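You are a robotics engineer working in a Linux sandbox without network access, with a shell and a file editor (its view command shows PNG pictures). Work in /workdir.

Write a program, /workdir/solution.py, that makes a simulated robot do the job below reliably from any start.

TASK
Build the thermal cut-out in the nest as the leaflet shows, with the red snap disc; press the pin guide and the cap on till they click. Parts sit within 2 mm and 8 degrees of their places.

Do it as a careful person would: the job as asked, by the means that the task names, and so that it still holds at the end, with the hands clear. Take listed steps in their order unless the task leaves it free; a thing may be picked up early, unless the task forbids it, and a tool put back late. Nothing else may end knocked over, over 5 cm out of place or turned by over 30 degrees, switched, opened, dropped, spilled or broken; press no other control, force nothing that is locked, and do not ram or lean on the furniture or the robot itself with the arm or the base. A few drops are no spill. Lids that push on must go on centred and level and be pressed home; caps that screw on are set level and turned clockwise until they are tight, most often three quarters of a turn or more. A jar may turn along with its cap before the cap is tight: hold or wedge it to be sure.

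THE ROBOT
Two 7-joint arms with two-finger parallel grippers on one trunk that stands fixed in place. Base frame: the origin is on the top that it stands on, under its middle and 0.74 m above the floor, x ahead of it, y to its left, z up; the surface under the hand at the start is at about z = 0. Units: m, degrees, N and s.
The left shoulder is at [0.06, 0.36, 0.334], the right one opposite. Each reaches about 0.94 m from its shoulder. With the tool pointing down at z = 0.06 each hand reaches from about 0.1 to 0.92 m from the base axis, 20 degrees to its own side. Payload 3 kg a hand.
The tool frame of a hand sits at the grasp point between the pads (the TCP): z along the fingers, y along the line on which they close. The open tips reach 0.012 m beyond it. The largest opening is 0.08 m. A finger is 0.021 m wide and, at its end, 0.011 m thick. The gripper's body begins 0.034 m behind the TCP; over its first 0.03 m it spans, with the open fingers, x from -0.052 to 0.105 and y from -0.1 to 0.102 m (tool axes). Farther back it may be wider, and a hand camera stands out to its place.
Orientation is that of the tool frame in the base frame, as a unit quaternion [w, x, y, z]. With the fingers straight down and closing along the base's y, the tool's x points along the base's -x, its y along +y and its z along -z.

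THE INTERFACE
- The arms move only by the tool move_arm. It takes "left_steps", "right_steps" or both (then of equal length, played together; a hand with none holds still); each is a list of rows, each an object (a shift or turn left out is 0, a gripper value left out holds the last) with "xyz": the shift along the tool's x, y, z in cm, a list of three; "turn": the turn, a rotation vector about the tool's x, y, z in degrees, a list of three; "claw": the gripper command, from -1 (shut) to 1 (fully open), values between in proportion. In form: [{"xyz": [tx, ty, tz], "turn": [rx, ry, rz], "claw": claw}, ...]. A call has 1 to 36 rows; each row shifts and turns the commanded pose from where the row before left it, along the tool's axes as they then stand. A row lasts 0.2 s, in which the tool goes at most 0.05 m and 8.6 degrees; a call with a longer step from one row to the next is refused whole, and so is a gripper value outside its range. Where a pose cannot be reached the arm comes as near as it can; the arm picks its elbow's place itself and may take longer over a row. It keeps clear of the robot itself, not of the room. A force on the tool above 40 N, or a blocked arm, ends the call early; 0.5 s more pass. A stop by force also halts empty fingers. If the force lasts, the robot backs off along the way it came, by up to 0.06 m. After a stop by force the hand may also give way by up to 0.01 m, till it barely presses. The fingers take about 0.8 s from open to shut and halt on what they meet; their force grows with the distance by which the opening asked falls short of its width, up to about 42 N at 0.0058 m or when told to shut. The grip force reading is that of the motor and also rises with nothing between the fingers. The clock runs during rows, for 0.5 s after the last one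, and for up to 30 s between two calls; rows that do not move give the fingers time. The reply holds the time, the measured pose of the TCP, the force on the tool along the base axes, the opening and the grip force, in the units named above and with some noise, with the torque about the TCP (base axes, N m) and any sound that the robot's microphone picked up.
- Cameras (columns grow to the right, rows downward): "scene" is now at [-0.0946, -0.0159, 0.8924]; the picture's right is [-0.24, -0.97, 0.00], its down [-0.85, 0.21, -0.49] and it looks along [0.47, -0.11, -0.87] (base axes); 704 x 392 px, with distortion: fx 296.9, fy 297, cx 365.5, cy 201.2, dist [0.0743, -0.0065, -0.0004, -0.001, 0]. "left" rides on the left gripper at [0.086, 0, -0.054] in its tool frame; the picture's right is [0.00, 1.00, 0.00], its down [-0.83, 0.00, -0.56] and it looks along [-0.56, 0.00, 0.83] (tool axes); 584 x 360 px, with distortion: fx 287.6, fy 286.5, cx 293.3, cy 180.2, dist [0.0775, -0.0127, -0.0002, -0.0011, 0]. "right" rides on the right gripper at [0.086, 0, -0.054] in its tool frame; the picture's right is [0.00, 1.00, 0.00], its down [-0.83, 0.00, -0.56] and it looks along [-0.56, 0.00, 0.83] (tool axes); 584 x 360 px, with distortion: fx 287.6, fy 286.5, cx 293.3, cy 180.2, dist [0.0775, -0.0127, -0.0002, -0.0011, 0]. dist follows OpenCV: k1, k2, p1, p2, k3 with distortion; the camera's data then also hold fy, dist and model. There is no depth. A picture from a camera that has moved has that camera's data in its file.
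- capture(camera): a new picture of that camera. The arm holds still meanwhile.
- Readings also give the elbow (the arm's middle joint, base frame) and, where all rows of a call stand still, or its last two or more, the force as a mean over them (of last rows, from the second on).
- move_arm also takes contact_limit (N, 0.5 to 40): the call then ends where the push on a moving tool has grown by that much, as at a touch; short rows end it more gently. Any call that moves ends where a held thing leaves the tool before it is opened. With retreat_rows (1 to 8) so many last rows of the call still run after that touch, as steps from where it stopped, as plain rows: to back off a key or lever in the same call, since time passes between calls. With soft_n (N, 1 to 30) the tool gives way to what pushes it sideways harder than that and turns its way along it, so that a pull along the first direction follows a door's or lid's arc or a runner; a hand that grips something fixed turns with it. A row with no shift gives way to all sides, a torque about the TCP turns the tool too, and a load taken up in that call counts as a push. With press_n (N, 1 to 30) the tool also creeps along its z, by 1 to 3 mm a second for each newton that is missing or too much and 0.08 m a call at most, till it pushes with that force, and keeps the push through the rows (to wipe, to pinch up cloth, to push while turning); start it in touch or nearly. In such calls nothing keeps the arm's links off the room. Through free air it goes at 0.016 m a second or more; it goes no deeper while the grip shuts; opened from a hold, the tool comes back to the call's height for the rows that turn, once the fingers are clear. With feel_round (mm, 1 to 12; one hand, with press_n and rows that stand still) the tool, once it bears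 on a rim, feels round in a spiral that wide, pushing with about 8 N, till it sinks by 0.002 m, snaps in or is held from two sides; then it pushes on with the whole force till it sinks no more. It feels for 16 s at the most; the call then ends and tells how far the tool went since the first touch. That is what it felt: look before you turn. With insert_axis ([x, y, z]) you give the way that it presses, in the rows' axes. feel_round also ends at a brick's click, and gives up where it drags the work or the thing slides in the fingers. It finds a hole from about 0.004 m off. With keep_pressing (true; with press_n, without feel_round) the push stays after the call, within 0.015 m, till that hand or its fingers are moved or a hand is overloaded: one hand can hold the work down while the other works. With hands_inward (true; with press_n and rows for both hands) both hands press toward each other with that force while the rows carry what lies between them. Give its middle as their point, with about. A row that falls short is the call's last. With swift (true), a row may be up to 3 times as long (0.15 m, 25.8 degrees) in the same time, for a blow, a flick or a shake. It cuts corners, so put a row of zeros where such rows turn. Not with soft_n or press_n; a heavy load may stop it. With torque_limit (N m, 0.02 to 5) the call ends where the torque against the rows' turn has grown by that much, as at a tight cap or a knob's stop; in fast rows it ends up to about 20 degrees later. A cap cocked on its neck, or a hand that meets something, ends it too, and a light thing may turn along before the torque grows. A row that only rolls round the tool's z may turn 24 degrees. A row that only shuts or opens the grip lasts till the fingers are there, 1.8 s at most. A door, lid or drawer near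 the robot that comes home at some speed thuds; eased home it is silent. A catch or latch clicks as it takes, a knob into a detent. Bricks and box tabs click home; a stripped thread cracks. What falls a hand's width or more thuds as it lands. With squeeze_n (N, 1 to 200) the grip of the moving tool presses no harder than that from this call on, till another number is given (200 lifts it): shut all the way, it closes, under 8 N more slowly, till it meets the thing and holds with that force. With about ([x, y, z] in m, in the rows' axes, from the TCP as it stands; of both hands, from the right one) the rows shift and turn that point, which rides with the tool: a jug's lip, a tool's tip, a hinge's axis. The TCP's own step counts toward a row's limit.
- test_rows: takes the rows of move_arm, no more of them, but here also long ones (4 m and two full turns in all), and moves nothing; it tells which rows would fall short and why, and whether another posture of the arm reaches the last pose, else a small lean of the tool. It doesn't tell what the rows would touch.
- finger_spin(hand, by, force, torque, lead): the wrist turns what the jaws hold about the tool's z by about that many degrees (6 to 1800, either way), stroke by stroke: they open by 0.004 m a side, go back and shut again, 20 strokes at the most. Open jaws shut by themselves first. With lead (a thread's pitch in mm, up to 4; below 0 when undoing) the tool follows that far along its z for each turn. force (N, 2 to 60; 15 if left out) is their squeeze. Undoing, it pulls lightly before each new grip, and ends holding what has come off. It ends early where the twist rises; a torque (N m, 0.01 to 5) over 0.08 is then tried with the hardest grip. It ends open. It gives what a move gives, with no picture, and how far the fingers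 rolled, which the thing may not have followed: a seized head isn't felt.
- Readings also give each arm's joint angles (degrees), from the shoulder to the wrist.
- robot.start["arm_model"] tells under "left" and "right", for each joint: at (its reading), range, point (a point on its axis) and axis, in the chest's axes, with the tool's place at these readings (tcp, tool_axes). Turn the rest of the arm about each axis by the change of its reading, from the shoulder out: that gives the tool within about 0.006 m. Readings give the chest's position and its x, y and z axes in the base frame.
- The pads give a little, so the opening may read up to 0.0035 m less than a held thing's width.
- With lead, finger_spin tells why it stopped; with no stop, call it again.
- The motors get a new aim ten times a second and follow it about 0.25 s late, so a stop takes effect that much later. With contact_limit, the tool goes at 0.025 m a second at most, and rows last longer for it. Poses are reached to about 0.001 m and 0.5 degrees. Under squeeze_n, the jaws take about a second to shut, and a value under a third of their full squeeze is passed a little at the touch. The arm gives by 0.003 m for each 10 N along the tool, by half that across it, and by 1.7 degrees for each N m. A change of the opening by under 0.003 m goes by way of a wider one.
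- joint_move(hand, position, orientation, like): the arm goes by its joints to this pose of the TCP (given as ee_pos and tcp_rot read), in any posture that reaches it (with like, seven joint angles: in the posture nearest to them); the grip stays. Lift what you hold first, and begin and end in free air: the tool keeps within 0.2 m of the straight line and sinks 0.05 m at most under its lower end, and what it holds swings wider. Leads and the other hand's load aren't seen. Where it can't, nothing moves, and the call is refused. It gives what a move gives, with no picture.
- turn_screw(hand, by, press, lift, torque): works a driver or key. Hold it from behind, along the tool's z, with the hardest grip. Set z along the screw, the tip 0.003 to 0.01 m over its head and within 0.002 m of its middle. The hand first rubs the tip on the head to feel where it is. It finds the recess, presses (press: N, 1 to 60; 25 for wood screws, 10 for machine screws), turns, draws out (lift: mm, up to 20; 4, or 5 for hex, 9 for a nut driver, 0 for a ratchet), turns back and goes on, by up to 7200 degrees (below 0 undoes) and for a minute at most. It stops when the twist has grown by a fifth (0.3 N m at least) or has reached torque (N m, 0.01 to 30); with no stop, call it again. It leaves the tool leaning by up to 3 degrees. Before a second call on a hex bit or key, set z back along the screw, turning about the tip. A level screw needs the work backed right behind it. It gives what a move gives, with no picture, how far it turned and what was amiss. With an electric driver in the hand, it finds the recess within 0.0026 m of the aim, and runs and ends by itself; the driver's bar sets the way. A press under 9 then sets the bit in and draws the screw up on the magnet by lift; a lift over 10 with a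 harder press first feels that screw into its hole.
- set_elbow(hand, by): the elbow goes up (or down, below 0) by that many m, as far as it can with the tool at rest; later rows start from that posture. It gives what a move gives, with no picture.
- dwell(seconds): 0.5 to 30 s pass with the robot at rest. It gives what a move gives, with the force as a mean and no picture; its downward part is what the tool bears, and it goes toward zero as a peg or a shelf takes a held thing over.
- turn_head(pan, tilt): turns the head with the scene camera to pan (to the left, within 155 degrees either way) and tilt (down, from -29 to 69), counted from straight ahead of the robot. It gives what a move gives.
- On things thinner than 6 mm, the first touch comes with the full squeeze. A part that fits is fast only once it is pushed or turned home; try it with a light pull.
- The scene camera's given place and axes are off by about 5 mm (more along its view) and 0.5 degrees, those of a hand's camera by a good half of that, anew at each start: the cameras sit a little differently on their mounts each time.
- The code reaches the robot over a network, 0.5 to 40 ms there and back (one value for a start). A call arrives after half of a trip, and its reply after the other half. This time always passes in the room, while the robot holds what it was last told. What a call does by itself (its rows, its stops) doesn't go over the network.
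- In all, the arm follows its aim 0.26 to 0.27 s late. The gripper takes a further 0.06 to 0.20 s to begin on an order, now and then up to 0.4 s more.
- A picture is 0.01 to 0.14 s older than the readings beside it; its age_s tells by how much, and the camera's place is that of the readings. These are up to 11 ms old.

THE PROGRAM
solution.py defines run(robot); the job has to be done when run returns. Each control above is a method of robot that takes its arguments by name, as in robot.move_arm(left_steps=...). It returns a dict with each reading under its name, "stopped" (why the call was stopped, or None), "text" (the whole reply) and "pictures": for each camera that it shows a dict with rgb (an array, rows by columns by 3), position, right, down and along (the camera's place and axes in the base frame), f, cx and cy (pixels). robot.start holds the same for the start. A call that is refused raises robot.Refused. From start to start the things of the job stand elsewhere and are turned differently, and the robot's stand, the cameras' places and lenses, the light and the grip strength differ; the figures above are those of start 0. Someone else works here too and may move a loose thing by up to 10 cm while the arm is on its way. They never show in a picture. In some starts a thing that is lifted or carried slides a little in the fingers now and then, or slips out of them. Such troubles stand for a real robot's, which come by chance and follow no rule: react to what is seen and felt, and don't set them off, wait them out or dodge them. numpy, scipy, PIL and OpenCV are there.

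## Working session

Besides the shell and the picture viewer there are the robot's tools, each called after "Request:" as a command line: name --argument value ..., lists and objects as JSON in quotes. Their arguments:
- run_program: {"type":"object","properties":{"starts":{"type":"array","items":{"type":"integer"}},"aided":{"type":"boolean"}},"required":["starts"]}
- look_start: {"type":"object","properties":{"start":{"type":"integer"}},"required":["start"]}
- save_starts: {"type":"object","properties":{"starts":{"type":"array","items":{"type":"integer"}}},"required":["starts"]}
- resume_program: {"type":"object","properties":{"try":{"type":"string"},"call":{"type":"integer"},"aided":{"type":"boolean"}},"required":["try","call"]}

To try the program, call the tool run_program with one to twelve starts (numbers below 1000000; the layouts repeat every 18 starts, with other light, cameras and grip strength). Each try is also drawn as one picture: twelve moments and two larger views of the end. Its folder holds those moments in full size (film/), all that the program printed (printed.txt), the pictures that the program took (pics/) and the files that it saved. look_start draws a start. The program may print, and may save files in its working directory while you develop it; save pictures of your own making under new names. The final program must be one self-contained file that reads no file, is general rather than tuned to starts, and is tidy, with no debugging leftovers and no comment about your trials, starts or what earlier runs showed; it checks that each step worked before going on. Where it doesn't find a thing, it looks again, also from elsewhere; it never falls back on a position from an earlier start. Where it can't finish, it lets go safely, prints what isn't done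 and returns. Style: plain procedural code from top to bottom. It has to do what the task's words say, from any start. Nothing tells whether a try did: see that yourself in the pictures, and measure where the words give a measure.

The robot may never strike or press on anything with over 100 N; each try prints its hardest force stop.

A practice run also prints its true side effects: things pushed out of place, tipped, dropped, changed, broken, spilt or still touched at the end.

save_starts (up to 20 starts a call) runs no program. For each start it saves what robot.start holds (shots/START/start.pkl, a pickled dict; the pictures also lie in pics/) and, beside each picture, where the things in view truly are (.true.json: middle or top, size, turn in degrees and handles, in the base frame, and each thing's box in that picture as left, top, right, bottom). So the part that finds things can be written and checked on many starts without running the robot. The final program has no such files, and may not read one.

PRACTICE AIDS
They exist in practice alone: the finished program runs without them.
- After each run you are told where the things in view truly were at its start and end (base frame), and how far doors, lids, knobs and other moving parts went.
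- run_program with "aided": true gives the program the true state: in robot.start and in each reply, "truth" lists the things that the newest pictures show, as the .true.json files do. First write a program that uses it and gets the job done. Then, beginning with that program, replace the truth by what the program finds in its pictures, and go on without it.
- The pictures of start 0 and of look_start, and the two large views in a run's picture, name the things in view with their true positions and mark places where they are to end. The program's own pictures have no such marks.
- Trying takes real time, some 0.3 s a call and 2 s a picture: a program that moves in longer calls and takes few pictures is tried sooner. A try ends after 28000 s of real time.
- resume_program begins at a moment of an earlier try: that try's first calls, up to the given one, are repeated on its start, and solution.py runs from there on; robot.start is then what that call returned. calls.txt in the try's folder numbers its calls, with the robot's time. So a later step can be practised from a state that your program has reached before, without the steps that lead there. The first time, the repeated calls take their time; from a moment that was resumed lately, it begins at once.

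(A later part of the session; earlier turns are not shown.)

```bash
cd /workdir && grep -vE "settled" runs/054_start314/log.txt | cut -c1-230 | tail -n +8 | head -120
```

```text
[65 100s 151w] no plan body 0
[85 117s 256w] survey [('bridge', [268.0, -83.0, 7.0], 0.75), ('disc', [346.0, 44.0, -0.0], 0.74), ('spare disc', [319.0, -31.0, -0.0], 0.71), ('body', [66.0, 120.0, -4.0], 0.6), ('cap', [176.0, 121.0, -0.0], 0.59), ('guide', [95.
[89 141s 279w]    test right [200.02  10.09  36.1   89.99   0.  ] row 5, 6, 7, 8 (row 5: the arm would meet the robot's body; short by 0.049 m and 25.0 degrees; another posture of the arm reaches the last pose)
[90 141s 280w] plan body right [ 66.19 119.93  20.1  176.25   0.  ] cost 0.84
[95 147s 284w]    seen body [ 67.31 120.76   0.    -3.96   0.  ] moved 1.40 score 0.68 0.68
[100 150s 290w] hover body [ 67.23 120.48   0.    -3.97   0.  ] [-0.07 -0.29  0.    0.    0.   -0.01] 0.64
[108 160s 293w] gripped body opening 39.10 [ 0.29  0.16 -0.7   0.01  0.23 -0.18]
[109 160s 293w]    test right [200.01   9.8   55.8   89.99   0.23] row 2, 3, 4 (row 2: the arm would meet the robot's body; short by 0.031 m and 15.0 degrees; another posture of the arm reaches the last pose)
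[114 167s 299w] held body opening 39.10 sag -0.50 0.50
[114 167s 300w] carrier [ 0.15 -0.07  0.    0.    0.    0.02]
[122 176s 305w] lowered [0. 0.] [-0.63  0.64 -4.3  -0.25 -0.15  0.01] [0.4, 0.1, -0.3]
[123 177s 305w] lowered [0. 0.] [-0.33  0.54 -4.   -0.25 -0.15  0.01] [0.0, -1.2, 0.4]
[124 179s 306w] lowered [0. 0.] [-0.35  0.54  0.1  -0.09  0.01 -0.15] [0.0, -0.3, -0.4]
[129 184s 310w] placed body [199.23  10.39  16.   -89.85   0.  ] [-0.45 -0.71  0.    0.    0.    0.13] 0.68
[131 188s 311w] joint move right [-41.2, -51.6, 24.1, 154.2, 19.5, 75.5, -30.4]
[132 189s 312w]    now [-16.0, -46.5, 4.0, 155.0, 3.1, 71.5, -14.4]
[134 189s 312w] plan terminal left [ 315.39 -249.39   14.1   -81.09    0.  ] cost 3.98
[139 197s 319w]    seen terminal [ 318.02 -263.47    0.     98.32    0.  ] moved 0.91 score 0.78 0.78
[144 202s 321w] hover terminal [ 318.16 -264.11    0.     97.97    0.  ] [-0.66 -0.04  0.    0.    0.   -0.35] 0.70
[160 218s 327w] gripped terminal opening 10.80 [ 0.69 -0.29 -0.3   0.16  0.01  0.11]
[165 224s 331w] held terminal opening 10.80 sag -0.50 0.49
[165 224s 331w] carrier [-0.34 -0.34  0.    0.    0.   -0.1 ]
[171 232s 335w] lowered [0. 0.] [ 0.15  1.15 -0.1   0.24 -0.09 -0.12] [0.2, -0.3, 1.2]
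[172 233s 336w] drawn [ 0.15  1.25 -0.1   0.16 -0.01 -0.03] [0.1, -0.4, 0.8]
[177 239s 339w] placed terminal [200.26  31.92  22.    92.59   0.  ] [-0.23 -0.73  0.    0.    0.    2.55] 0.75
[180 243s 347w]    test left [  68.35 -236.53   17.09  -79.85   33.  ] row 2, 3, 4 (row 2: the arm would meet the other arm; short by 0.091 m and 14.0 degrees; no clear posture reaches the last pose from here; it does with the too
[181 243s 348w]    test left [  68.08 -235.05   17.09  -79.85   33.  ] row 2, 3 (row 2: the arm would meet the other arm; short by 0.089 m and 14.0 degrees; another posture of the arm reaches the last pose)
[182 243s 348w]    test left [  68.08 -235.05   17.09  -79.85   33.  ] row 2, 3 (row 2: the arm would meet the robot's body; short by 0.006 m and 1.0 degrees; another posture of the arm reaches the last pose)
[184 243s 349w]    test left [ 249.39 -148.23   17.09 -169.85   33.  ] row 7, 8, 9 (row 7: the arm would meet the other arm; short by 0.001 m and 23.0 degrees; another posture of the arm reaches the last pose)
[185 243s 349w] plan aside terminal left [  68.08 -235.05   17.09  -79.85   33.  ] to [ 240.   -149.91    0.   -169.85    0.  ] cost 15.13
[187 245s 350w]    test left [  69.76 -244.44  130.    -79.85    0.  ] row 1 (row 1: the arm would meet the other arm; short by 0.093 m and 15.0 degrees; no clear posture reaches the last pose from here)
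[188 245s 350w]    test left [  60.96 -195.23  130.    -79.85    0.  ] row 1 (row 1: the arm would meet the other arm; short by 0.058 m and 10.0 degrees; no clear posture reaches the last pose from here; it does with the tool turn
[192 248s 354w]    seen terminal [  69.58 -243.76    0.    -81.09    0.  ] moved 0.71 score 0.78 0.78
[193 248s 354w]    test left [  68.11 -234.34   56.87  -81.09   33.  ] row 2, 3 (row 2: the arm would meet the other arm; short by 0.077 m and 1.0 degrees; another posture of the arm reaches the last pose)
[198 253s 357w] hover terminal [  68.68 -248.46    0.    -77.86    0.  ] [ 4.5  -1.62  0.    0.    0.    3.23] 0.12
[199 253s 364w]    test left [ 240.   -100.    130.   -113.63    0.  ] row 2, 3 (row 2: the arm would meet the other arm; short by 0.001 m and 22.0 degrees; another posture of the arm reaches the last pose)
[202 258s 365w]    test left [  67.88 -232.89   16.98  -81.09   30.  ] row 2, 3, 4 (row 2: the arm would meet the other arm; short by 0.089 m and 14.0 degrees; another posture of the arm reaches the last pose)
[203 258s 365w]    test left [  67.88 -232.89   16.98  -81.09   30.  ] row 2, 3 (row 2: the arm would meet the robot's body; short by 0.008 m and 2.0 degrees; another posture of the arm reaches the last pose)
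[204 258s 366w]    test left [  67.88 -232.89   16.98  -81.09   30.  ] row 4 (row 4: the arm would meet the robot's body; short by 0.005 m and 0.0 degrees; another posture of the arm reaches the last pose)
[205 258s 366w]    test left [  67.88 -232.89   16.98  -81.09   30.  ] row 4 (row 4: the arm would meet the robot's body; short by 0.036 m and 0.0 degrees; another posture of the arm reaches the last pose)
[206 258s 367w]    test left [  67.88 -232.89   16.98  -81.09   30.  ] row 1, 2, 3, 4 (row 1: the arm would meet the other arm; short by 0.086 m and 0.0 degrees; another posture of the arm reaches the last pose)
[207 258s 367w]    test left [  67.88 -232.89   16.98  -81.09   30.  ] row 4 (row 4: the arm would meet the robot's body; short by 0.046 m and 0.0 degrees; another posture of the arm reaches the last pose)
[209 258s 368w]    test left [ 250.87 -148.21   16.98 -171.09   30.  ] row 7, 8, 9, 10 (row 7: the arm would meet the robot's body; short by 0.068 m and 0.0 degrees; another posture of the arm reaches the last pose)
[210 258s 368w]    test left [ 250.87 -148.21   16.98 -171.09   30.  ] row 7 (row 7: the arm would meet the robot's body; short by 0.009 m and 0.0 degrees; another posture of the arm reaches the last pose)
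[211 258s 369w]    test left [ 250.87 -148.21   16.98 -171.09   30.  ] row 7 (row 7: the arm would meet the robot's body; short by 0.009 m and 0.0 degrees; another posture of the arm reaches the last pose)
[212 258s 370w]    test left [ 250.87 -148.21   16.98 -171.09   30.  ] row 7 (row 7: the arm would meet the robot's body; short by 0.009 m and 0.0 degrees; another posture of the arm reaches the last pose)
[213 258s 370w]    test left [ 250.87 -148.21   16.98 -171.09   30.  ] row 7 (row 7: the arm would meet the robot's body; short by 0.098 m and 0.0 degrees; another posture of the arm reaches the last pose)
[214 258s 371w]    test left [ 250.87 -148.21   16.98 -171.09   30.  ] row 7 (row 7: the arm would meet the robot's body; short by 0.098 m and 0.0 degrees; another posture of the arm reaches the last pose)
[215 258s 371w]    test left [ 250.87 -148.21   16.98 -171.09   30.  ] row 7, 8, 9, 10 (row 7: the arm would meet the robot's body; short by 0.098 m and 0.0 degrees; another posture of the arm reaches the last pose)
[216 258s 372w]    test left [ 250.87 -148.21   16.98 -171.09   30.  ] row 7 (row 7: the arm would meet the robot's body; short by 0.098 m and 0.0 degrees; another posture of the arm reaches the last pose)
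[217 258s 373w]    test left [ 250.87 -148.21   16.98 -171.09   30.  ] row 7, 8, 9, 10, 11 (row 7: the arm would meet the other arm; short by 0.162 m and 0.0 degrees; another posture of the arm reaches the last pose)
[218 258s 374w]    test left [ 250.87 -148.21   16.98 -171.09   30.  ] row 7, 8, 9, 10, 11, 12 (row 7: the arm would meet the other arm; short by 0.162 m and 0.0 degrees; another posture of the arm reaches the last pose)
[219 258s 375w]    test left [ 250.87 -148.21   16.98 -171.09   30.  ] row 7, 8, 9, 10, 11 (row 7: the arm would meet the other arm; short by 0.162 m and 0.0 degrees; another posture of the arm reaches the last pose)
[220 258s 376w]    test left [ 250.87 -148.21   16.98 -171.09   30.  ] row 7, 8, 9, 10, 11 (row 7: the arm would meet the other arm; short by 0.162 m and 0.0 degrees; another posture of the arm reaches the last pose)
[221 258s 376w]    test left [ 170.87 -148.21   16.98 -171.09   30.  ] row 7, 8, 9, 10 (row 7: the arm would meet the robot's body; short by 0.068 m and 0.0 degrees; another posture of the arm reaches the last pose)
[222 258s 377w]    test left [ 170.87 -148.21   16.98 -171.09   30.  ] row 7 (row 7: the arm would meet the robot's body; short by 0.009 m and 0.0 degrees; another posture of the arm reaches the last pose)
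[223 258s 377w]    test left [ 170.87 -148.21   16.98 -171.09   30.  ] row 7 (row 7: the arm would meet the robot's body; short by 0.009 m and 0.0 degrees; another posture of the arm reaches the last pose)
[224 258s 378w]    test left [ 170.87 -148.21   16.98 -171.09   30.  ] row 7 (row 7: the arm would meet the robot's body; short by 0.009 m and 0.0 degrees; another posture of the arm reaches the last pose)
[225 258s 379w]    test left [ 170.87 -148.21   16.98 -171.09   30.  ] row 7 (row 7: the arm would meet the robot's body; short by 0.098 m and 0.0 degrees; another posture of the arm reaches the last pose)
[226 258s 379w]    test left [ 170.87 -148.21   16.98 -171.09   30.  ] row 7 (row 7: the arm would meet the robot's body; short by 0.098 m and 0.0 degrees; another posture of the arm reaches the last pose)
[227 258s 380w]    test left [ 170.87 -148.21   16.98 -171.09   30.  ] row 7, 8, 9, 10 (row 7: the arm would meet the robot's body; short by 0.098 m and 0.0 degrees; another posture of the arm reaches the last pose)
[228 258s 380w]    test left [ 170.87 -148.21   16.98 -171.09   30.  ] row 7 (row 7: the arm would meet the robot's body; short by 0.098 m and 0.0 degrees; another posture of the arm reaches the last pose)
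[229 258s 381w]    test left [ 170.87 -148.21   16.98 -171.09   30.  ] row 7, 8, 9, 10 (row 7: the arm would meet the other arm; short by 0.162 m and 0.0 degrees; another posture of the arm reaches the last pose)
[230 258s 382w]    test left [ 170.87 -148.21   16.98 -171.09   30.  ] row 7, 8, 9, 10, 11, 12 (row 7: the arm would meet the other arm; short by 0.162 m and 0.0 degrees; another posture of the arm reaches the last pose)
[231 258s 383w]    test left [ 170.87 -148.21   16.98 -171.09   30.  ] row 7, 8, 9, 10, 11 (row 7: the arm would meet the other arm; short by 0.162 m and 0.0 degrees; another posture of the arm reaches the last pose)
[232 258s 384w]    test left [ 170.87 -148.21   16.98 -171.09   30.  ] row 7, 8, 9, 10, 11 (row 7: the arm would meet the other arm; short by 0.162 m and 0.0 degrees; another posture of the arm reaches the last pose)
[233 258s 385w]    test left [ 168.89 -156.39   16.98  143.91   30.  ] row 7, 8, 9, 10, 11 (row 7: the arm would meet the robot's body; short by 0.068 m and 0.0 degrees; another posture of the arm reaches the last pose)
[234 258s 385w]    test left [ 168.89 -156.39   16.98  143.91   30.  ] row 7 (row 7: the arm would meet the robot's body; short by 0.009 m and 0.0 degrees; another posture of the arm reaches the last pose)
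[235 258s 386w]    test left [ 168.89 -156.39   16.98  143.91   30.  ] row 7 (row 7: the arm would meet the robot's body; short by 0.009 m and 0.0 degrees; another posture of the arm reaches the last pose)
[236 258s 387w]    test left [ 168.89 -156.39   16.98  143.91   30.  ] row 7 (row 7: the arm would meet the robot's body; short by 0.009 m and 0.0 degrees; another posture of the arm reaches the last pose)
[237 258s 387w]    test left [ 168.89 -156.39   16.98  143.91   30.  ] row 7 (row 7: the arm would meet the robot's body; short by 0.098 m and 0.0 degrees; another posture of the arm reaches the last pose)
[238 258s 388w]    test left [ 168.89 -156.39   16.98  143.91   30.  ] row 7 (row 7: the arm would meet the robot's body; short by 0.098 m and 0.0 degrees; another posture of the arm reaches the last pose)
[239 258s 388w]    test left [ 168.89 -156.39   16.98  143.91   30.  ] row 7 (row 7: the arm would meet the robot's body; short by 0.098 m and 0.0 degrees; another posture of the arm reaches the last pose)
[240 258s 389w]    test left [ 168.89 -156.39   16.98  143.91   30.  ] row 7, 8, 9, 10, 11, 12 (row 7: the arm would meet the other arm; short by 0.162 m and 0.0 degrees; another posture of the arm reaches the last pose)
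[241 258s 391w]    test left [ 168.89 -156.39   16.98  143.91   30.  ] row 7, 8, 9, 10, 11, 12, 13, 14 (row 7: the arm would meet the other arm; short by 0.162 m and 0.0 degrees; another posture of the arm reaches the last pose)
[242 258s 392w]    test left [ 168.89 -156.39   16.98  143.91   30.  ] row 7, 8, 9, 10, 11, 12, 13 (row 7: the arm would meet the other arm; short by 0.162 m and 0.0 degrees; another posture of the arm reaches the last pose)
[243 258s 393w]    test left [ 168.89 -156.39   16.98  143.91   30.  ] row 7, 8, 9, 10, 11, 12, 13 (row 7: the arm would meet the other arm; short by 0.162 m and 0.0 degrees; another posture of the arm reaches the last pose)
[244 258s 394w]    test left [ 248.89 -156.39   16.98  143.91   30.  ] row 7, 8, 9, 10, 11 (row 7: the arm would meet the robot's body; short by 0.068 m and 0.0 degrees; another posture of the arm reaches the last pose)
[245 258s 395w]    test left [ 248.89 -156.39   16.98  143.91   30.  ] row 7 (row 7: the arm would meet the robot's body; short by 0.009 m and 0.0 degrees; another posture of the arm reaches the last pose)
[246 258s 395w]    test left [ 248.89 -156.39   16.98  143.91   30.  ] row 7 (row 7: the arm would meet the robot's body; short by 0.009 m and 0.0 degrees; another posture of the arm reaches the last pose)
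[247 258s 396w]    test left [ 248.89 -156.39   16.98  143.91   30.  ] row 7 (row 7: the arm would meet the robot's body; short by 0.009 m and 0.0 degrees; another posture of the arm reaches the last pose)
[248 258s 396w]    test left [ 248.89 -156.39   16.98  143.91   30.  ] row 7 (row 7: the arm would meet the robot's body; short by 0.098 m and 0.0 degrees; another posture of the arm reaches the last pose)
[249 258s 397w]    test left [ 248.89 -156.39   16.98  143.91   30.  ] row 7 (row 7: the arm would meet the robot's body; short by 0.098 m and 0.0 degrees; another posture of the arm reaches the last pose)
[250 258s 398w]    test left [ 248.89 -156.39   16.98  143.91   30.  ] row 7 (row 7: the arm would meet the robot's body; short by 0.098 m and 0.0 degrees; another posture of the arm reaches the last pose)
[251 258s 399w]    test left [ 248.89 -156.39   16.98  143.91   30.  ] row 7, 8, 9, 10, 11, 12 (row 7: the arm would meet the other arm; short by 0.162 m and 0.0 degrees; another posture of the arm reaches the last pose)
[252 258s 400w]    test left [ 248.89 -156.39   16.98  143.91   30.  ] row 7, 8, 9, 10, 11, 12, 13 (row 7: the arm would meet the other arm; short by 0.162 m and 0.0 degrees; another posture of the arm reaches the last pose)
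[253 258s 401w]    test left [ 248.89 -156.39   16.98  143.91   30.  ] row 7, 8, 9, 10, 11, 12, 13 (row 7: the arm would meet the other arm; short by 0.162 m and 0.0 degrees; another posture of the arm reaches the last pose)
[254 258s 403w]    test left [ 248.89 -156.39   16.98  143.91   30.  ] row 7, 8, 9, 10, 11, 12, 13 (row 7: the arm would meet the other arm; short by 0.162 m and 0.0 degrees; another posture of the arm reaches the last pose)
[255 258s 403w]    test left [  68.34 -235.82   17.09  -81.09   33.  ] row 2, 3, 4 (row 2: the arm would meet the other arm; short by 0.091 m and 14.0 degrees; another posture of the arm reaches the last pose)
[256 258s 403w]    test left [  68.34 -235.82   17.09  -81.09   33.  ] row 2, 3 (row 2: the arm would meet the robot's body; short by 0.007 m and 1.0 degrees; another posture of the arm reaches the last pose)
[257 258s 404w]    test left [  68.34 -235.82   17.09  -81.09   33.  ] row 4 (row 4: the arm would meet the robot's body; short by 0.004 m and 0.0 degrees; another posture of the arm reaches the last pose)
[258 258s 404w]    test left [  68.34 -235.82   17.09  -81.09   33.  ] row 4 (row 4: the arm would meet the robot's body; short by 0.017 m and 0.0 degrees; another posture of the arm reaches the last pose)
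[259 258s 405w]    test left [  68.34 -235.82   17.09  -81.09   33.  ] row 1, 2, 3, 4 (row 1: the arm would meet the other arm; short by 0.088 m and 0.0 degrees; another posture of the arm reaches the last pose)
[260 258s 405w]    test left [  68.34 -235.82   17.09  -81.09   33.  ] row 4 (row 4: the arm would meet the robot's body; short by 0.029 m and 0.0 degrees; another posture of the arm reaches the last pose)
[262 258s 406w]    test left [ 247.94 -148.67   17.09 -171.09   33.  ] row 8, 9, 10 (row 8: the arm would meet the other arm; short by 0.0 m and 23.0 degrees; another posture of the arm reaches the last pose)
[263 258s 407w] plan aside terminal left [  68.34 -235.82   17.09  -81.09   33.  ] to [ 240.   -149.91    0.   -171.09    0.  ] cost 16.38
[265 263s 407w]    test left [  69.58 -243.76  130.    -81.09    0.  ] row 1 (row 1: the arm would meet the other arm; short by 0.093 m and 14.0 degrees; no clear posture reaches the last pose from here)
[266 263s 408w]    test left [  61.84 -194.36  130.    -81.09    0.  ] row 1 (row 1: the arm would meet the other arm; short by 0.058 m and 10.0 degrees; no clear posture reaches the last pose from here; it does with the tool turn
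[270 266s 410w]    seen terminal [  64.07 -252.13    0.    -84.37    0.  ] moved 10.02 score 0.13 0.03
[271 266s 412w]    test left [  69.58 -243.76  290.    -81.09   20.  ] row 1 (row 1: the arm would meet the other arm; short by 0.175 m and 19.0 degrees; no clear posture reaches the last pose from here)
[272 266s 412w]    test left [  61.84 -194.36  290.    -81.09   10.  ] row 1 (row 1: the arm would meet the other arm; short by 0.141 m and 9.0 degrees; no clear posture reaches the last pose from here)
[276 270s 414w]    seen terminal [  62.43 -253.48    0.   -101.41    0.  ] moved 12.07 score 0.14 0.04
[276 270s 418w]    found again terminal [ 122.72 -256.95    0.    -65.43    0.  ] 0.58
[280 281s 421w] untwist left [-32.6, 13.1, 92.6, 117.2, -14.6, 64.5, 66.5]
[281 282s 421w] joint move left [-35.1, 7.2, 93.1, 117.6, -8.2, 63.1, 61.7]
[282 286s 422w]    now [56.6, -18.9, -1.5, 128.7, -0.6, 70.2, 55.6]
[284 289s 423w] joint move left [30.9, -56.8, -34.5, 153.1, -28.7, 79.8, 15.5]
[285 291s 424w]    now [-15.8, -46.6, 4.0, 155.1, 3.0, 71.4, -14.0]
[288 296s 431w]    test left [ 131.46 -253.01   20.09 -155.43   33.  ] row 3, 4, 5 (row 3: the arm would meet the other arm; short by 0.056 m and 13.0 degrees; no clear posture reaches the last pose from here; it does with the too
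[289 296s 431w]    test left [ 129.72 -251.23   16.98 -140.43   30.  ] row 2, 3, 4 (row 2: the arm would meet the other arm; short by 0.056 m and 8.0 degrees; no clear posture reaches the last pose from here; it does with the tool
[290 296s 431w]    test left [ 126.25 -252.07   16.98 -125.43   30.  ] row 2, 3, 4 (row 2: the arm would meet the other arm; short by 0.058 m and 4.0 degrees; no clear posture reaches the last pose from here; it does with the tool
[291 296s 432w]    test left [ 128.98 -251.85   17.09 -140.43   33.  ] row 2, 3, 4 (row 2: the arm would meet the other arm; short by 0.056 m and 8.0 degrees; another posture of the arm reaches the last pose)
[292 296s 432w]    test left [ 128.98 -251.85   17.09 -140.43   33.  ] row 3 (row 3: the arm would meet the robot's body; short by 0.053 m and 0.0 degrees; another posture of the arm reaches the last pose)
[293 296s 432w]    test left [ 128.98 -251.85   17.09 -140.43   33.  ] row 5 (row 5: the arm would meet the robot's body; short by 0.032 m and 0.0 degrees; another posture of the arm reaches the last pose)
[295 296s 433w]    test left [ 168.04 -150.72   17.09  174.57   33.  ] row 6, 7 (row 6: the arm would meet the other arm; short by 0.001 m and 16.0 degrees; another posture of the arm reaches the last pose)
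[296 296s 433w] plan aside terminal left [ 128.98 -251.85   17.09 -140.43   33.  ] to [ 160.   -149.91    0.   -110.43    0.  ] cost 13.19
[298 298s 434w]    test left [ 122.72 -256.95  130.   -140.43    0.  ] row 1 (row 1: the arm would meet the other arm; short by 0.064 m and 9.0 degrees; no clear posture reaches the last pose from here)
[299 298s 434w]    test left [ 161.26 -225.1   130.   -140.43    0.  ] row 1 (row 1: the arm would meet the other arm; short by 0.013 m and 2.0 degrees; no clear posture reaches the last pose from here; it does with the tool turne
[303 301s 437w]    seen terminal [ 123.23 -258.69    0.    -64.61    0.  ] moved 1.81 score 0.65 0.65
[304 301s 437w]    test left [ 129.42 -253.49   56.87 -139.61   33.  ] row 2, 3 (row 2: the arm would meet the other arm; short by 0.053 m and 0.0 degrees; no clear posture reaches the last pose from here; it does with the tool tu
```

```bash
cd /workdir && awk -F'[][ ]' '$2>=303' runs/054_start314/log.txt | grep -vE "settled" | cut -c1-250 | head -60
```

```text
[303 301s 437w]    seen terminal [ 123.23 -258.69    0.    -64.61    0.  ] moved 1.81 score 0.65 0.65
[304 301s 437w]    test left [ 129.42 -253.49   56.87 -139.61   33.  ] row 2, 3 (row 2: the arm would meet the other arm; short by 0.053 m and 0.0 degrees; no clear posture reaches the last pose from here; it does with the tool turned by [-10.0, -8.0
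[307 305s 445w]    test left [ 131.92 -254.62   20.09 -154.61   33.  ] row 3, 4, 5 (row 3: the arm would meet the other arm; short by 0.056 m and 12.0 degrees; no clear posture reaches the last pose from here; it does with the tool turned by [-11.0, 
[308 305s 446w]    test left [ 126.69 -253.75   16.98 -124.61   30.  ] row 2, 3, 4 (row 2: the arm would meet the other arm; short by 0.058 m and 4.0 degrees; no clear posture reaches the last pose from here; it does with the tool turned by [-14.0, -
[309 305s 446w]    test left [ 130.15 -252.87   16.98 -139.61   30.  ] row 2, 3, 4 (row 2: the arm would meet the other arm; short by 0.056 m and 7.0 degrees; no clear posture reaches the last pose from here; it does with the tool turned by [-10.0, -
[310 305s 446w]    test left [ 128.4  -251.28   16.98 -124.61   30.  ] row 2, 3, 4 (row 2: the arm would meet the other arm; short by 0.056 m and 4.0 degrees; another posture of the arm reaches the last pose)
[311 305s 447w]    test left [ 128.4  -251.28   16.98 -124.61   30.  ] row 3 (row 3: the arm would meet the robot's body; short by 0.043 m and 0.0 degrees; another posture of the arm reaches the last pose)
[313 305s 448w]    test left [ 248.88 -148.33   16.98 -169.61   30.  ] row 7, 8 (row 7: the arm would meet the other arm; short by 0.001 m and 17.0 degrees; another posture of the arm reaches the last pose)
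[314 305s 448w] plan aside terminal left [ 128.4  -251.28   16.98 -124.61   30.  ] to [ 240.   -149.91    0.   -109.61    0.  ] cost 13.81
[316 307s 448w]    test left [ 123.23 -258.69  130.   -124.61    0.  ] row 1 (row 1: the arm would meet the other arm; short by 0.065 m and 4.0 degrees; no clear posture reaches the last pose from here; it does with the tool turned by [-30.0, -5.0, 0
[317 307s 449w]    test left [ 151.63 -217.53  130.   -124.61    0.  ] row 1 (row 1: the arm would meet the other arm; short by 0.014 m and 1.0 degrees; no clear posture reaches the last pose from here; it does with the tool turned by [9.0, 12.0, 0.0
[321 309s 451w]    seen terminal [ 123.11 -258.13    0.    -66.25    0.  ] moved 0.57 score 0.68 0.68
[322 309s 451w]    test left [ 128.48 -250.88   56.73 -126.25   30.  ] row 2, 3 (row 2: the arm would meet the other arm; short by 0.055 m and 1.0 degrees; another posture of the arm reaches the last pose)
[323 309s 452w]    test left [ 128.48 -250.88   56.73 -126.25   30.  ] row 2 (row 2: the arm would meet the robot's body; short by 0.005 m and 0.0 degrees; another posture of the arm reaches the last pose)
[328 315s 455w] hover terminal [ 122.54 -260.11    0.    -65.5     0.  ] [ 1.58 -1.32  0.    0.    0.    0.75] 0.66
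[339 326s 458w] gripped terminal opening 0.10 [ 0.38 -0.06 -0.47  0.02  0.03 -0.12]
[340 328s 459w] not gripped terminal [ 0.38 -0.06 -0.47  0.02  0.03 -0.12]
[342 329s 466w]    test left [ 240.   -100.    130.   -113.63    0.  ] row 2, 3 (row 2: the arm would meet the other arm; short by 0.001 m and 16.0 degrees; another posture of the arm reaches the last pose)
[345 333s 467w]    test left [ 128.81 -255.01   17.09 -140.5    33.  ] row 2, 3, 4 (row 2: the arm would meet the other arm; short by 0.058 m and 8.0 degrees; no clear posture reaches the last pose from here; it does with the tool turned by [-10.0, -
[346 333s 467w]    test left [ 129.96 -254.06   17.09 -140.5    33.  ] row 2, 3, 4 (row 2: the arm would meet the other arm; short by 0.056 m and 8.0 degrees; no clear posture reaches the last pose from here; it does with the tool turned by [-10.0, -
[347 333s 468w]    test left [ 127.82 -252.79   16.98 -125.5    30.  ] row 2, 3, 4 (row 2: the arm would meet the other arm; short by 0.058 m and 4.0 degrees; another posture of the arm reaches the last pose)
[348 333s 468w]    test left [ 127.82 -252.79   16.98 -125.5    30.  ] row 3 (row 3: the arm would meet the robot's body; short by 0.049 m and 0.0 degrees; no clear posture reaches the last pose from here; it does with the tool turned by [-8.0, -11.0
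[349 333s 468w]    test left [ 125.4  -252.58   17.09 -110.5    33.  ] row 2, 3, 4 (row 2: the arm would meet the other arm; short by 0.06 m and 1.0 degrees; another posture of the arm reaches the last pose)
[350 333s 469w]    test left [ 125.4  -252.58   17.09 -110.5    33.  ] row 2 (row 2: the arm would meet the robot's body; short by 0.045 m and 0.0 degrees; another posture of the arm reaches the last pose)
[352 333s 469w]    test left [ 247.53 -152.76   17.09  159.5    33.  ] row 6, 7 (row 6: the arm would meet the other arm; short by 0.001 m and 18.0 degrees; another posture of the arm reaches the last pose)
[353 333s 469w] plan aside terminal left [ 125.4  -252.58   17.09 -110.5    33.  ] to [ 240.   -149.91    0.   -155.5     0.  ] cost 15.35
[355 335s 470w]    test left [ 122.54 -260.11  130.   -110.5     0.  ] row 1 (row 1: the arm would meet the other arm; short by 0.066 m and 1.0 degrees; no clear posture reaches the last pose from here)
[356 335s 470w]    test left [ 140.05 -213.28  130.   -110.5     0.  ] row 1 (row 1: the arm would meet the other arm; short by 0.02 m and 0.0 degrees; no clear posture reaches the last pose from here; it does with the tool turned by [5.0, 14.0, 0.0]
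[360 338s 473w]    seen terminal [ 115.4  -266.89    0.   -104.31    0.  ] moved 9.85 score 0.79 0.79
[360 338s 480w] no plan terminal 1
[380 361s 529w] survey [('bridge', [268.0, -83.0, 6.0], 0.75), ('disc', [346.0, 44.0, -0.0], 0.71), ('spare disc', [319.0, -30.0, -0.0], 0.7), ('cap', [177.0, 120.0, -0.0], 0.59), ('guide', [95.0, -99.0, 28.0], 0.57), ('terminal', [116.0, -267.0, -10
[380 361s 539w] no plan terminal 1
[402 402s 575w] survey [('bridge', [268.0, -83.0, 7.0], 0.73), ('disc', [346.0, 44.0, -0.0], 0.71), ('spare disc', [319.0, -30.0, -0.0], 0.69), ('cap', [176.0, 121.0, -0.0], 0.6), ('guide', [95.0, -99.0, 28.0], 0.56), ('terminal', [116.0, -267.0, -10
[402 402s 582w] no plan terminal 1
[424 443s 607w] survey [('disc', [346.0, 44.0, -0.0], 0.72), ('bridge', [267.0, -84.0, 8.0], 0.7), ('spare disc', [319.0, -31.0, -0.0], 0.7), ('cap', [176.0, 121.0, -0.0], 0.59), ('guide', [95.0, -99.0, 28.0], 0.56), ('terminal', [115.0, -266.0, -104
[424 443s 613w] no plan terminal 1
[424 443s 613w] UNFINISHED no terminal was found within reach
[426 463s 619w] end
```

View /workdir/runs/054_start314/film.png

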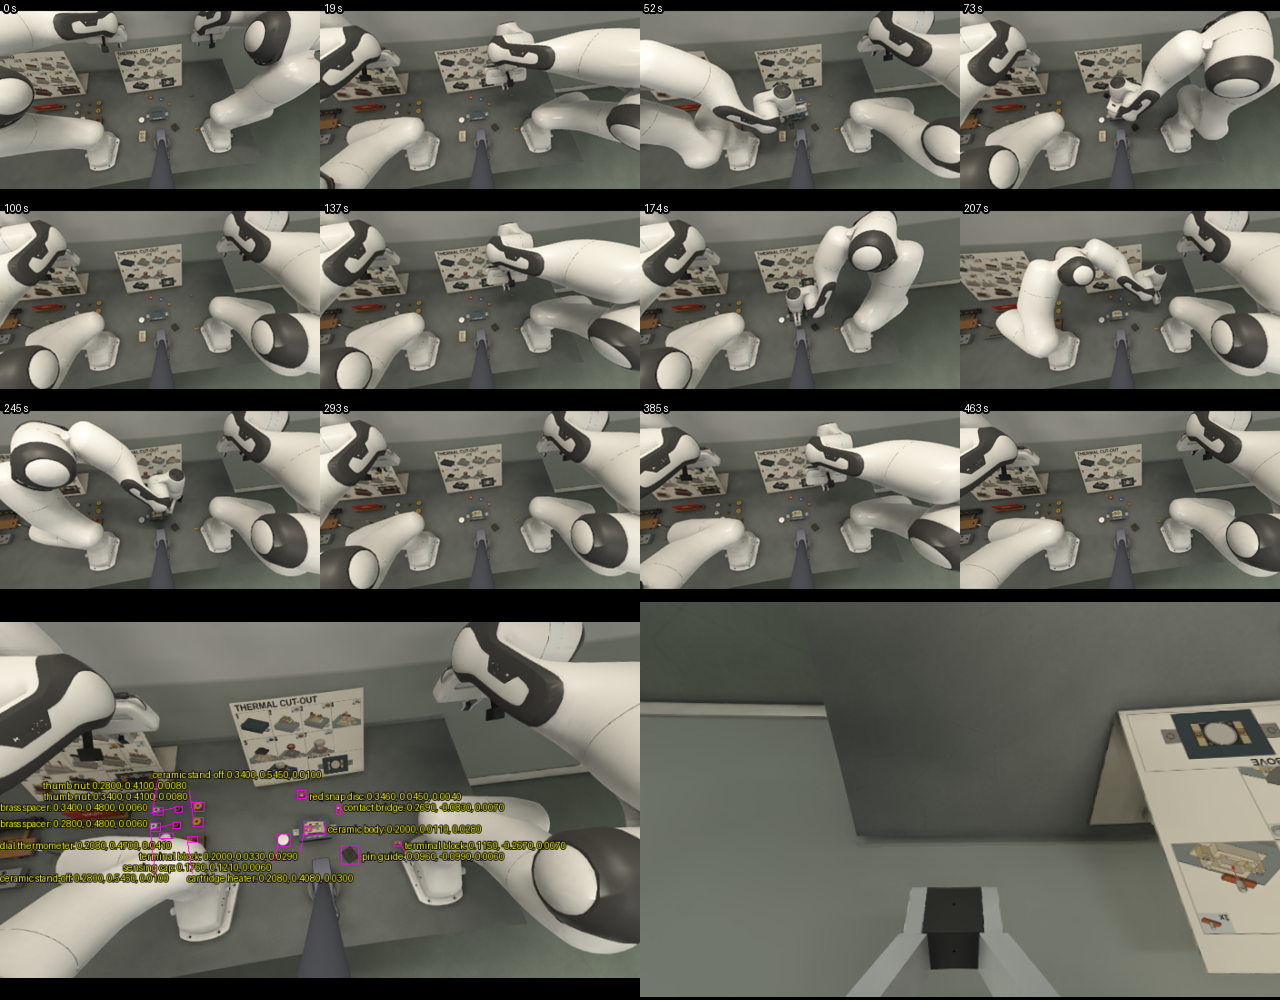

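```bash
cd /workdir; sed -n 1,142p dev/p0_head.py
```

```text
"""Assemble the thermal cut-out in its nest.

Order: ceramic body, two terminal blocks, contact bridge, pin guide, red snap disc, sensing cap.
Lengths are in mm and angles in degrees; a pose is a 4 x 4 matrix in the robot's base frame.
"""
import itertools

import cv2
import numpy as np
from scipy.spatial.transform import Rotation


# ---------------------------------------------------------------- geometry

def frame(position=(0, 0, 0), yaw=0.0):
    """A level pose."""
    return motion([*position, 0, 0, yaw])


def motion(step):
    """The pose given by a shift and a rotation vector."""
    pose = np.eye(4)
    pose[:3, :3] = Rotation.from_rotvec(step[3:6], degrees=True).as_matrix()
    pose[:3, 3] = step[:3]
    return pose


def difference(start, end):
    """Shift and rotation vector from one pose to another, in the axes of the first."""
    step = invert(start) @ end
    return np.r_[step[:3, 3], Rotation.from_matrix(step[:3, :3]).as_rotvec(degrees=True)]


def invert(pose):
    return np.linalg.inv(pose)


def apply(pose, points):
    return np.asarray(points, float) @ pose[:3, :3].T + pose[:3, 3]


def shifted(pose, shift):
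    """The pose moved along the base axes."""
    return frame(shift) @ pose


def yaw_of(pose):
    return np.degrees(np.arctan2(-pose[0, 1], pose[1, 1]))


def heading_of(pose):
    """The yaw of a pose that may be tipped, taken from the more level of its x and y axes."""
    return yaw_of(pose) if abs(pose[2, 1]) <= abs(pose[2, 0]) else yaw_of(pose @ frame(yaw=90)) - 90


def wrap(angle, period=360.0):
    return (angle + period / 2) % period - period / 2


def apart(pose, other):
    """Distance between two poses across the table."""
    return np.linalg.norm(pose[:2, 3] - other[:2, 3])


# ---------------------------------------------------------------- shapes of the parts

def box(x0, x1, y0, y1, z0, z1, solid=True):
    return solid, 'box', (min(x0, x1), max(x0, x1), min(y0, y1), max(y0, y1), z0, z1)


def cylinder(x, y, radius, z0, z1, solid=True):
    return solid, 'cylinder', (x, y, radius, z0, z1)


def half_body(s):
    return [box(-22.9, 22.9, s * 13.1, s * 19.9, 6, 18), box(-6.8, 6.8, s * 5.9, s * 12.6, 6, 15.7),
            box(17.1, 22.9, s * 4.7, s * 13.1, 6, 18), box(-17.1, -22.9, s * 4.7, s * 13.1, 6, 18),
            cylinder(s * 18.5, s * 16.1, 1.9, 18, 20.5)]


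SHAPES = {
    'nest': [box(-55, 55, -40, 40, 0, 21), box(-34.8, 34.8, -20.8, 20.8, 16, 21, False)],
    'body': [box(-33.9, 33.9, -19.9, 19.9, 0, 6)] + half_body(1) + half_body(-1),
    'terminal': [box(2.1, 11.9, -5.9, 5.9, 0, 12), box(-5, 2.1, -4, 4, 0, 8),
                 box(-11.8, -5, -5.9, 5.9, 0, 6), cylinder(7, 0, 3.4, 12, 14)],
    'bridge': [box(-15.9, 15.9, -4.9, 4.9, 0, 2.9), cylinder(0, 0, 3.9, 2.9, 12.8)],
    'guide': [box(-22.9, 22.9, -19.9, 19.9, 0, 8), cylinder(0, 0, 18.3, 8, 12.5),
              cylinder(0, 0, 15.5, 8, 12.5, False), cylinder(0, 0, 4.9, 0, 8, False),
              cylinder(18.5, 16.2, 2.6, 0, 8, False), cylinder(-18.5, -16.2, 2.6, 0, 8, False)],
    'disc': [cylinder(0, 0, 15, 0, 8), cylinder(0, 0, 10.4, 7, 8, False)],
    'cap': [cylinder(0, 0, 20.6, 0, 10.9), cylinder(0, 0, 19.2, 0, 12.1)],
}
SHAPES['spare disc'] = SHAPES['disc']

# The turn after which a part looks the same again; 0 for a round one.
PERIOD = {'nest': 180, 'body': 180, 'terminal': 360, 'bridge': 180, 'guide': 180,
          'disc': 0, 'cap': 0, 'spare disc': 0}


def inside(shape, points):
    x, y, z = points[..., 0], points[..., 1], points[..., 2]
    result = np.zeros(x.shape, bool)
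    for solid, form, d in shape:
        hit = (z > d[-2]) & (z < d[-1])
        if form == 'box':
            hit &= (x > d[0]) & (x < d[1]) & (y > d[2]) & (y < d[3])
        else:
            hit &= (x - d[0]) ** 2 + (y - d[1]) ** 2 < d[2] ** 2
        result = result | hit if solid else result & ~hit
    return result


def creases(shape):
    """Points about 1 mm apart on the sharp edges of a shape, with the edges' directions."""
    axes, rows = np.eye(3), []
    for _, form, d in shape:
        if form == 'cylinder':
            angle = np.linspace(0, 2 * np.pi, 2 * int(3.2 * d[2]), endpoint=False)
            out = np.c_[np.cos(angle), np.sin(angle), 0 * angle]
            for z in d[3:]:
                rows.append(np.c_[out * d[2] + [d[0], d[1], z], np.cross(axes[2], out), out, 0 * out + axes[2]])
            continue
        limits = np.reshape(d, (3, 2))
        for a, b, c in ((0, 1, 2), (1, 2, 0), (2, 0, 1)):
            count = int(limits[a, 1] - limits[a, 0] - 1)
            for i, j in ((0, 0), (0, 1), (1, 0), (1, 1)):
                points = np.zeros((max(count, 0), 3))
                points[:, a] = limits[a].mean() + np.arange(len(points)) - (count - 1) / 2
                points[:, b], points[:, c] = limits[b, i], limits[c, j]
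                rows.append(np.c_[points, np.tile(axes[[a, b, c]].ravel(), (len(points), 1))])
    rows = np.vstack(rows)
    filled = sum(inside(shape, rows[:, :3] + i * rows[:, 6:9] + j * rows[:, 9:]).astype(int)
                 for i in (-0.15, 0.15) for j in (-0.15, 0.15))
    return rows[filled % 2 == 1, :6]


EDGES = {kind: creases(shape) for kind, shape in SHAPES.items()}


def height_of(kind):
    return EDGES[kind][:, 2].max()
```

```bash
cd /workdir
mkdir -p dev/bak054 && cp dev/p*.py dev/bak054/
```

```text
(no output)
```

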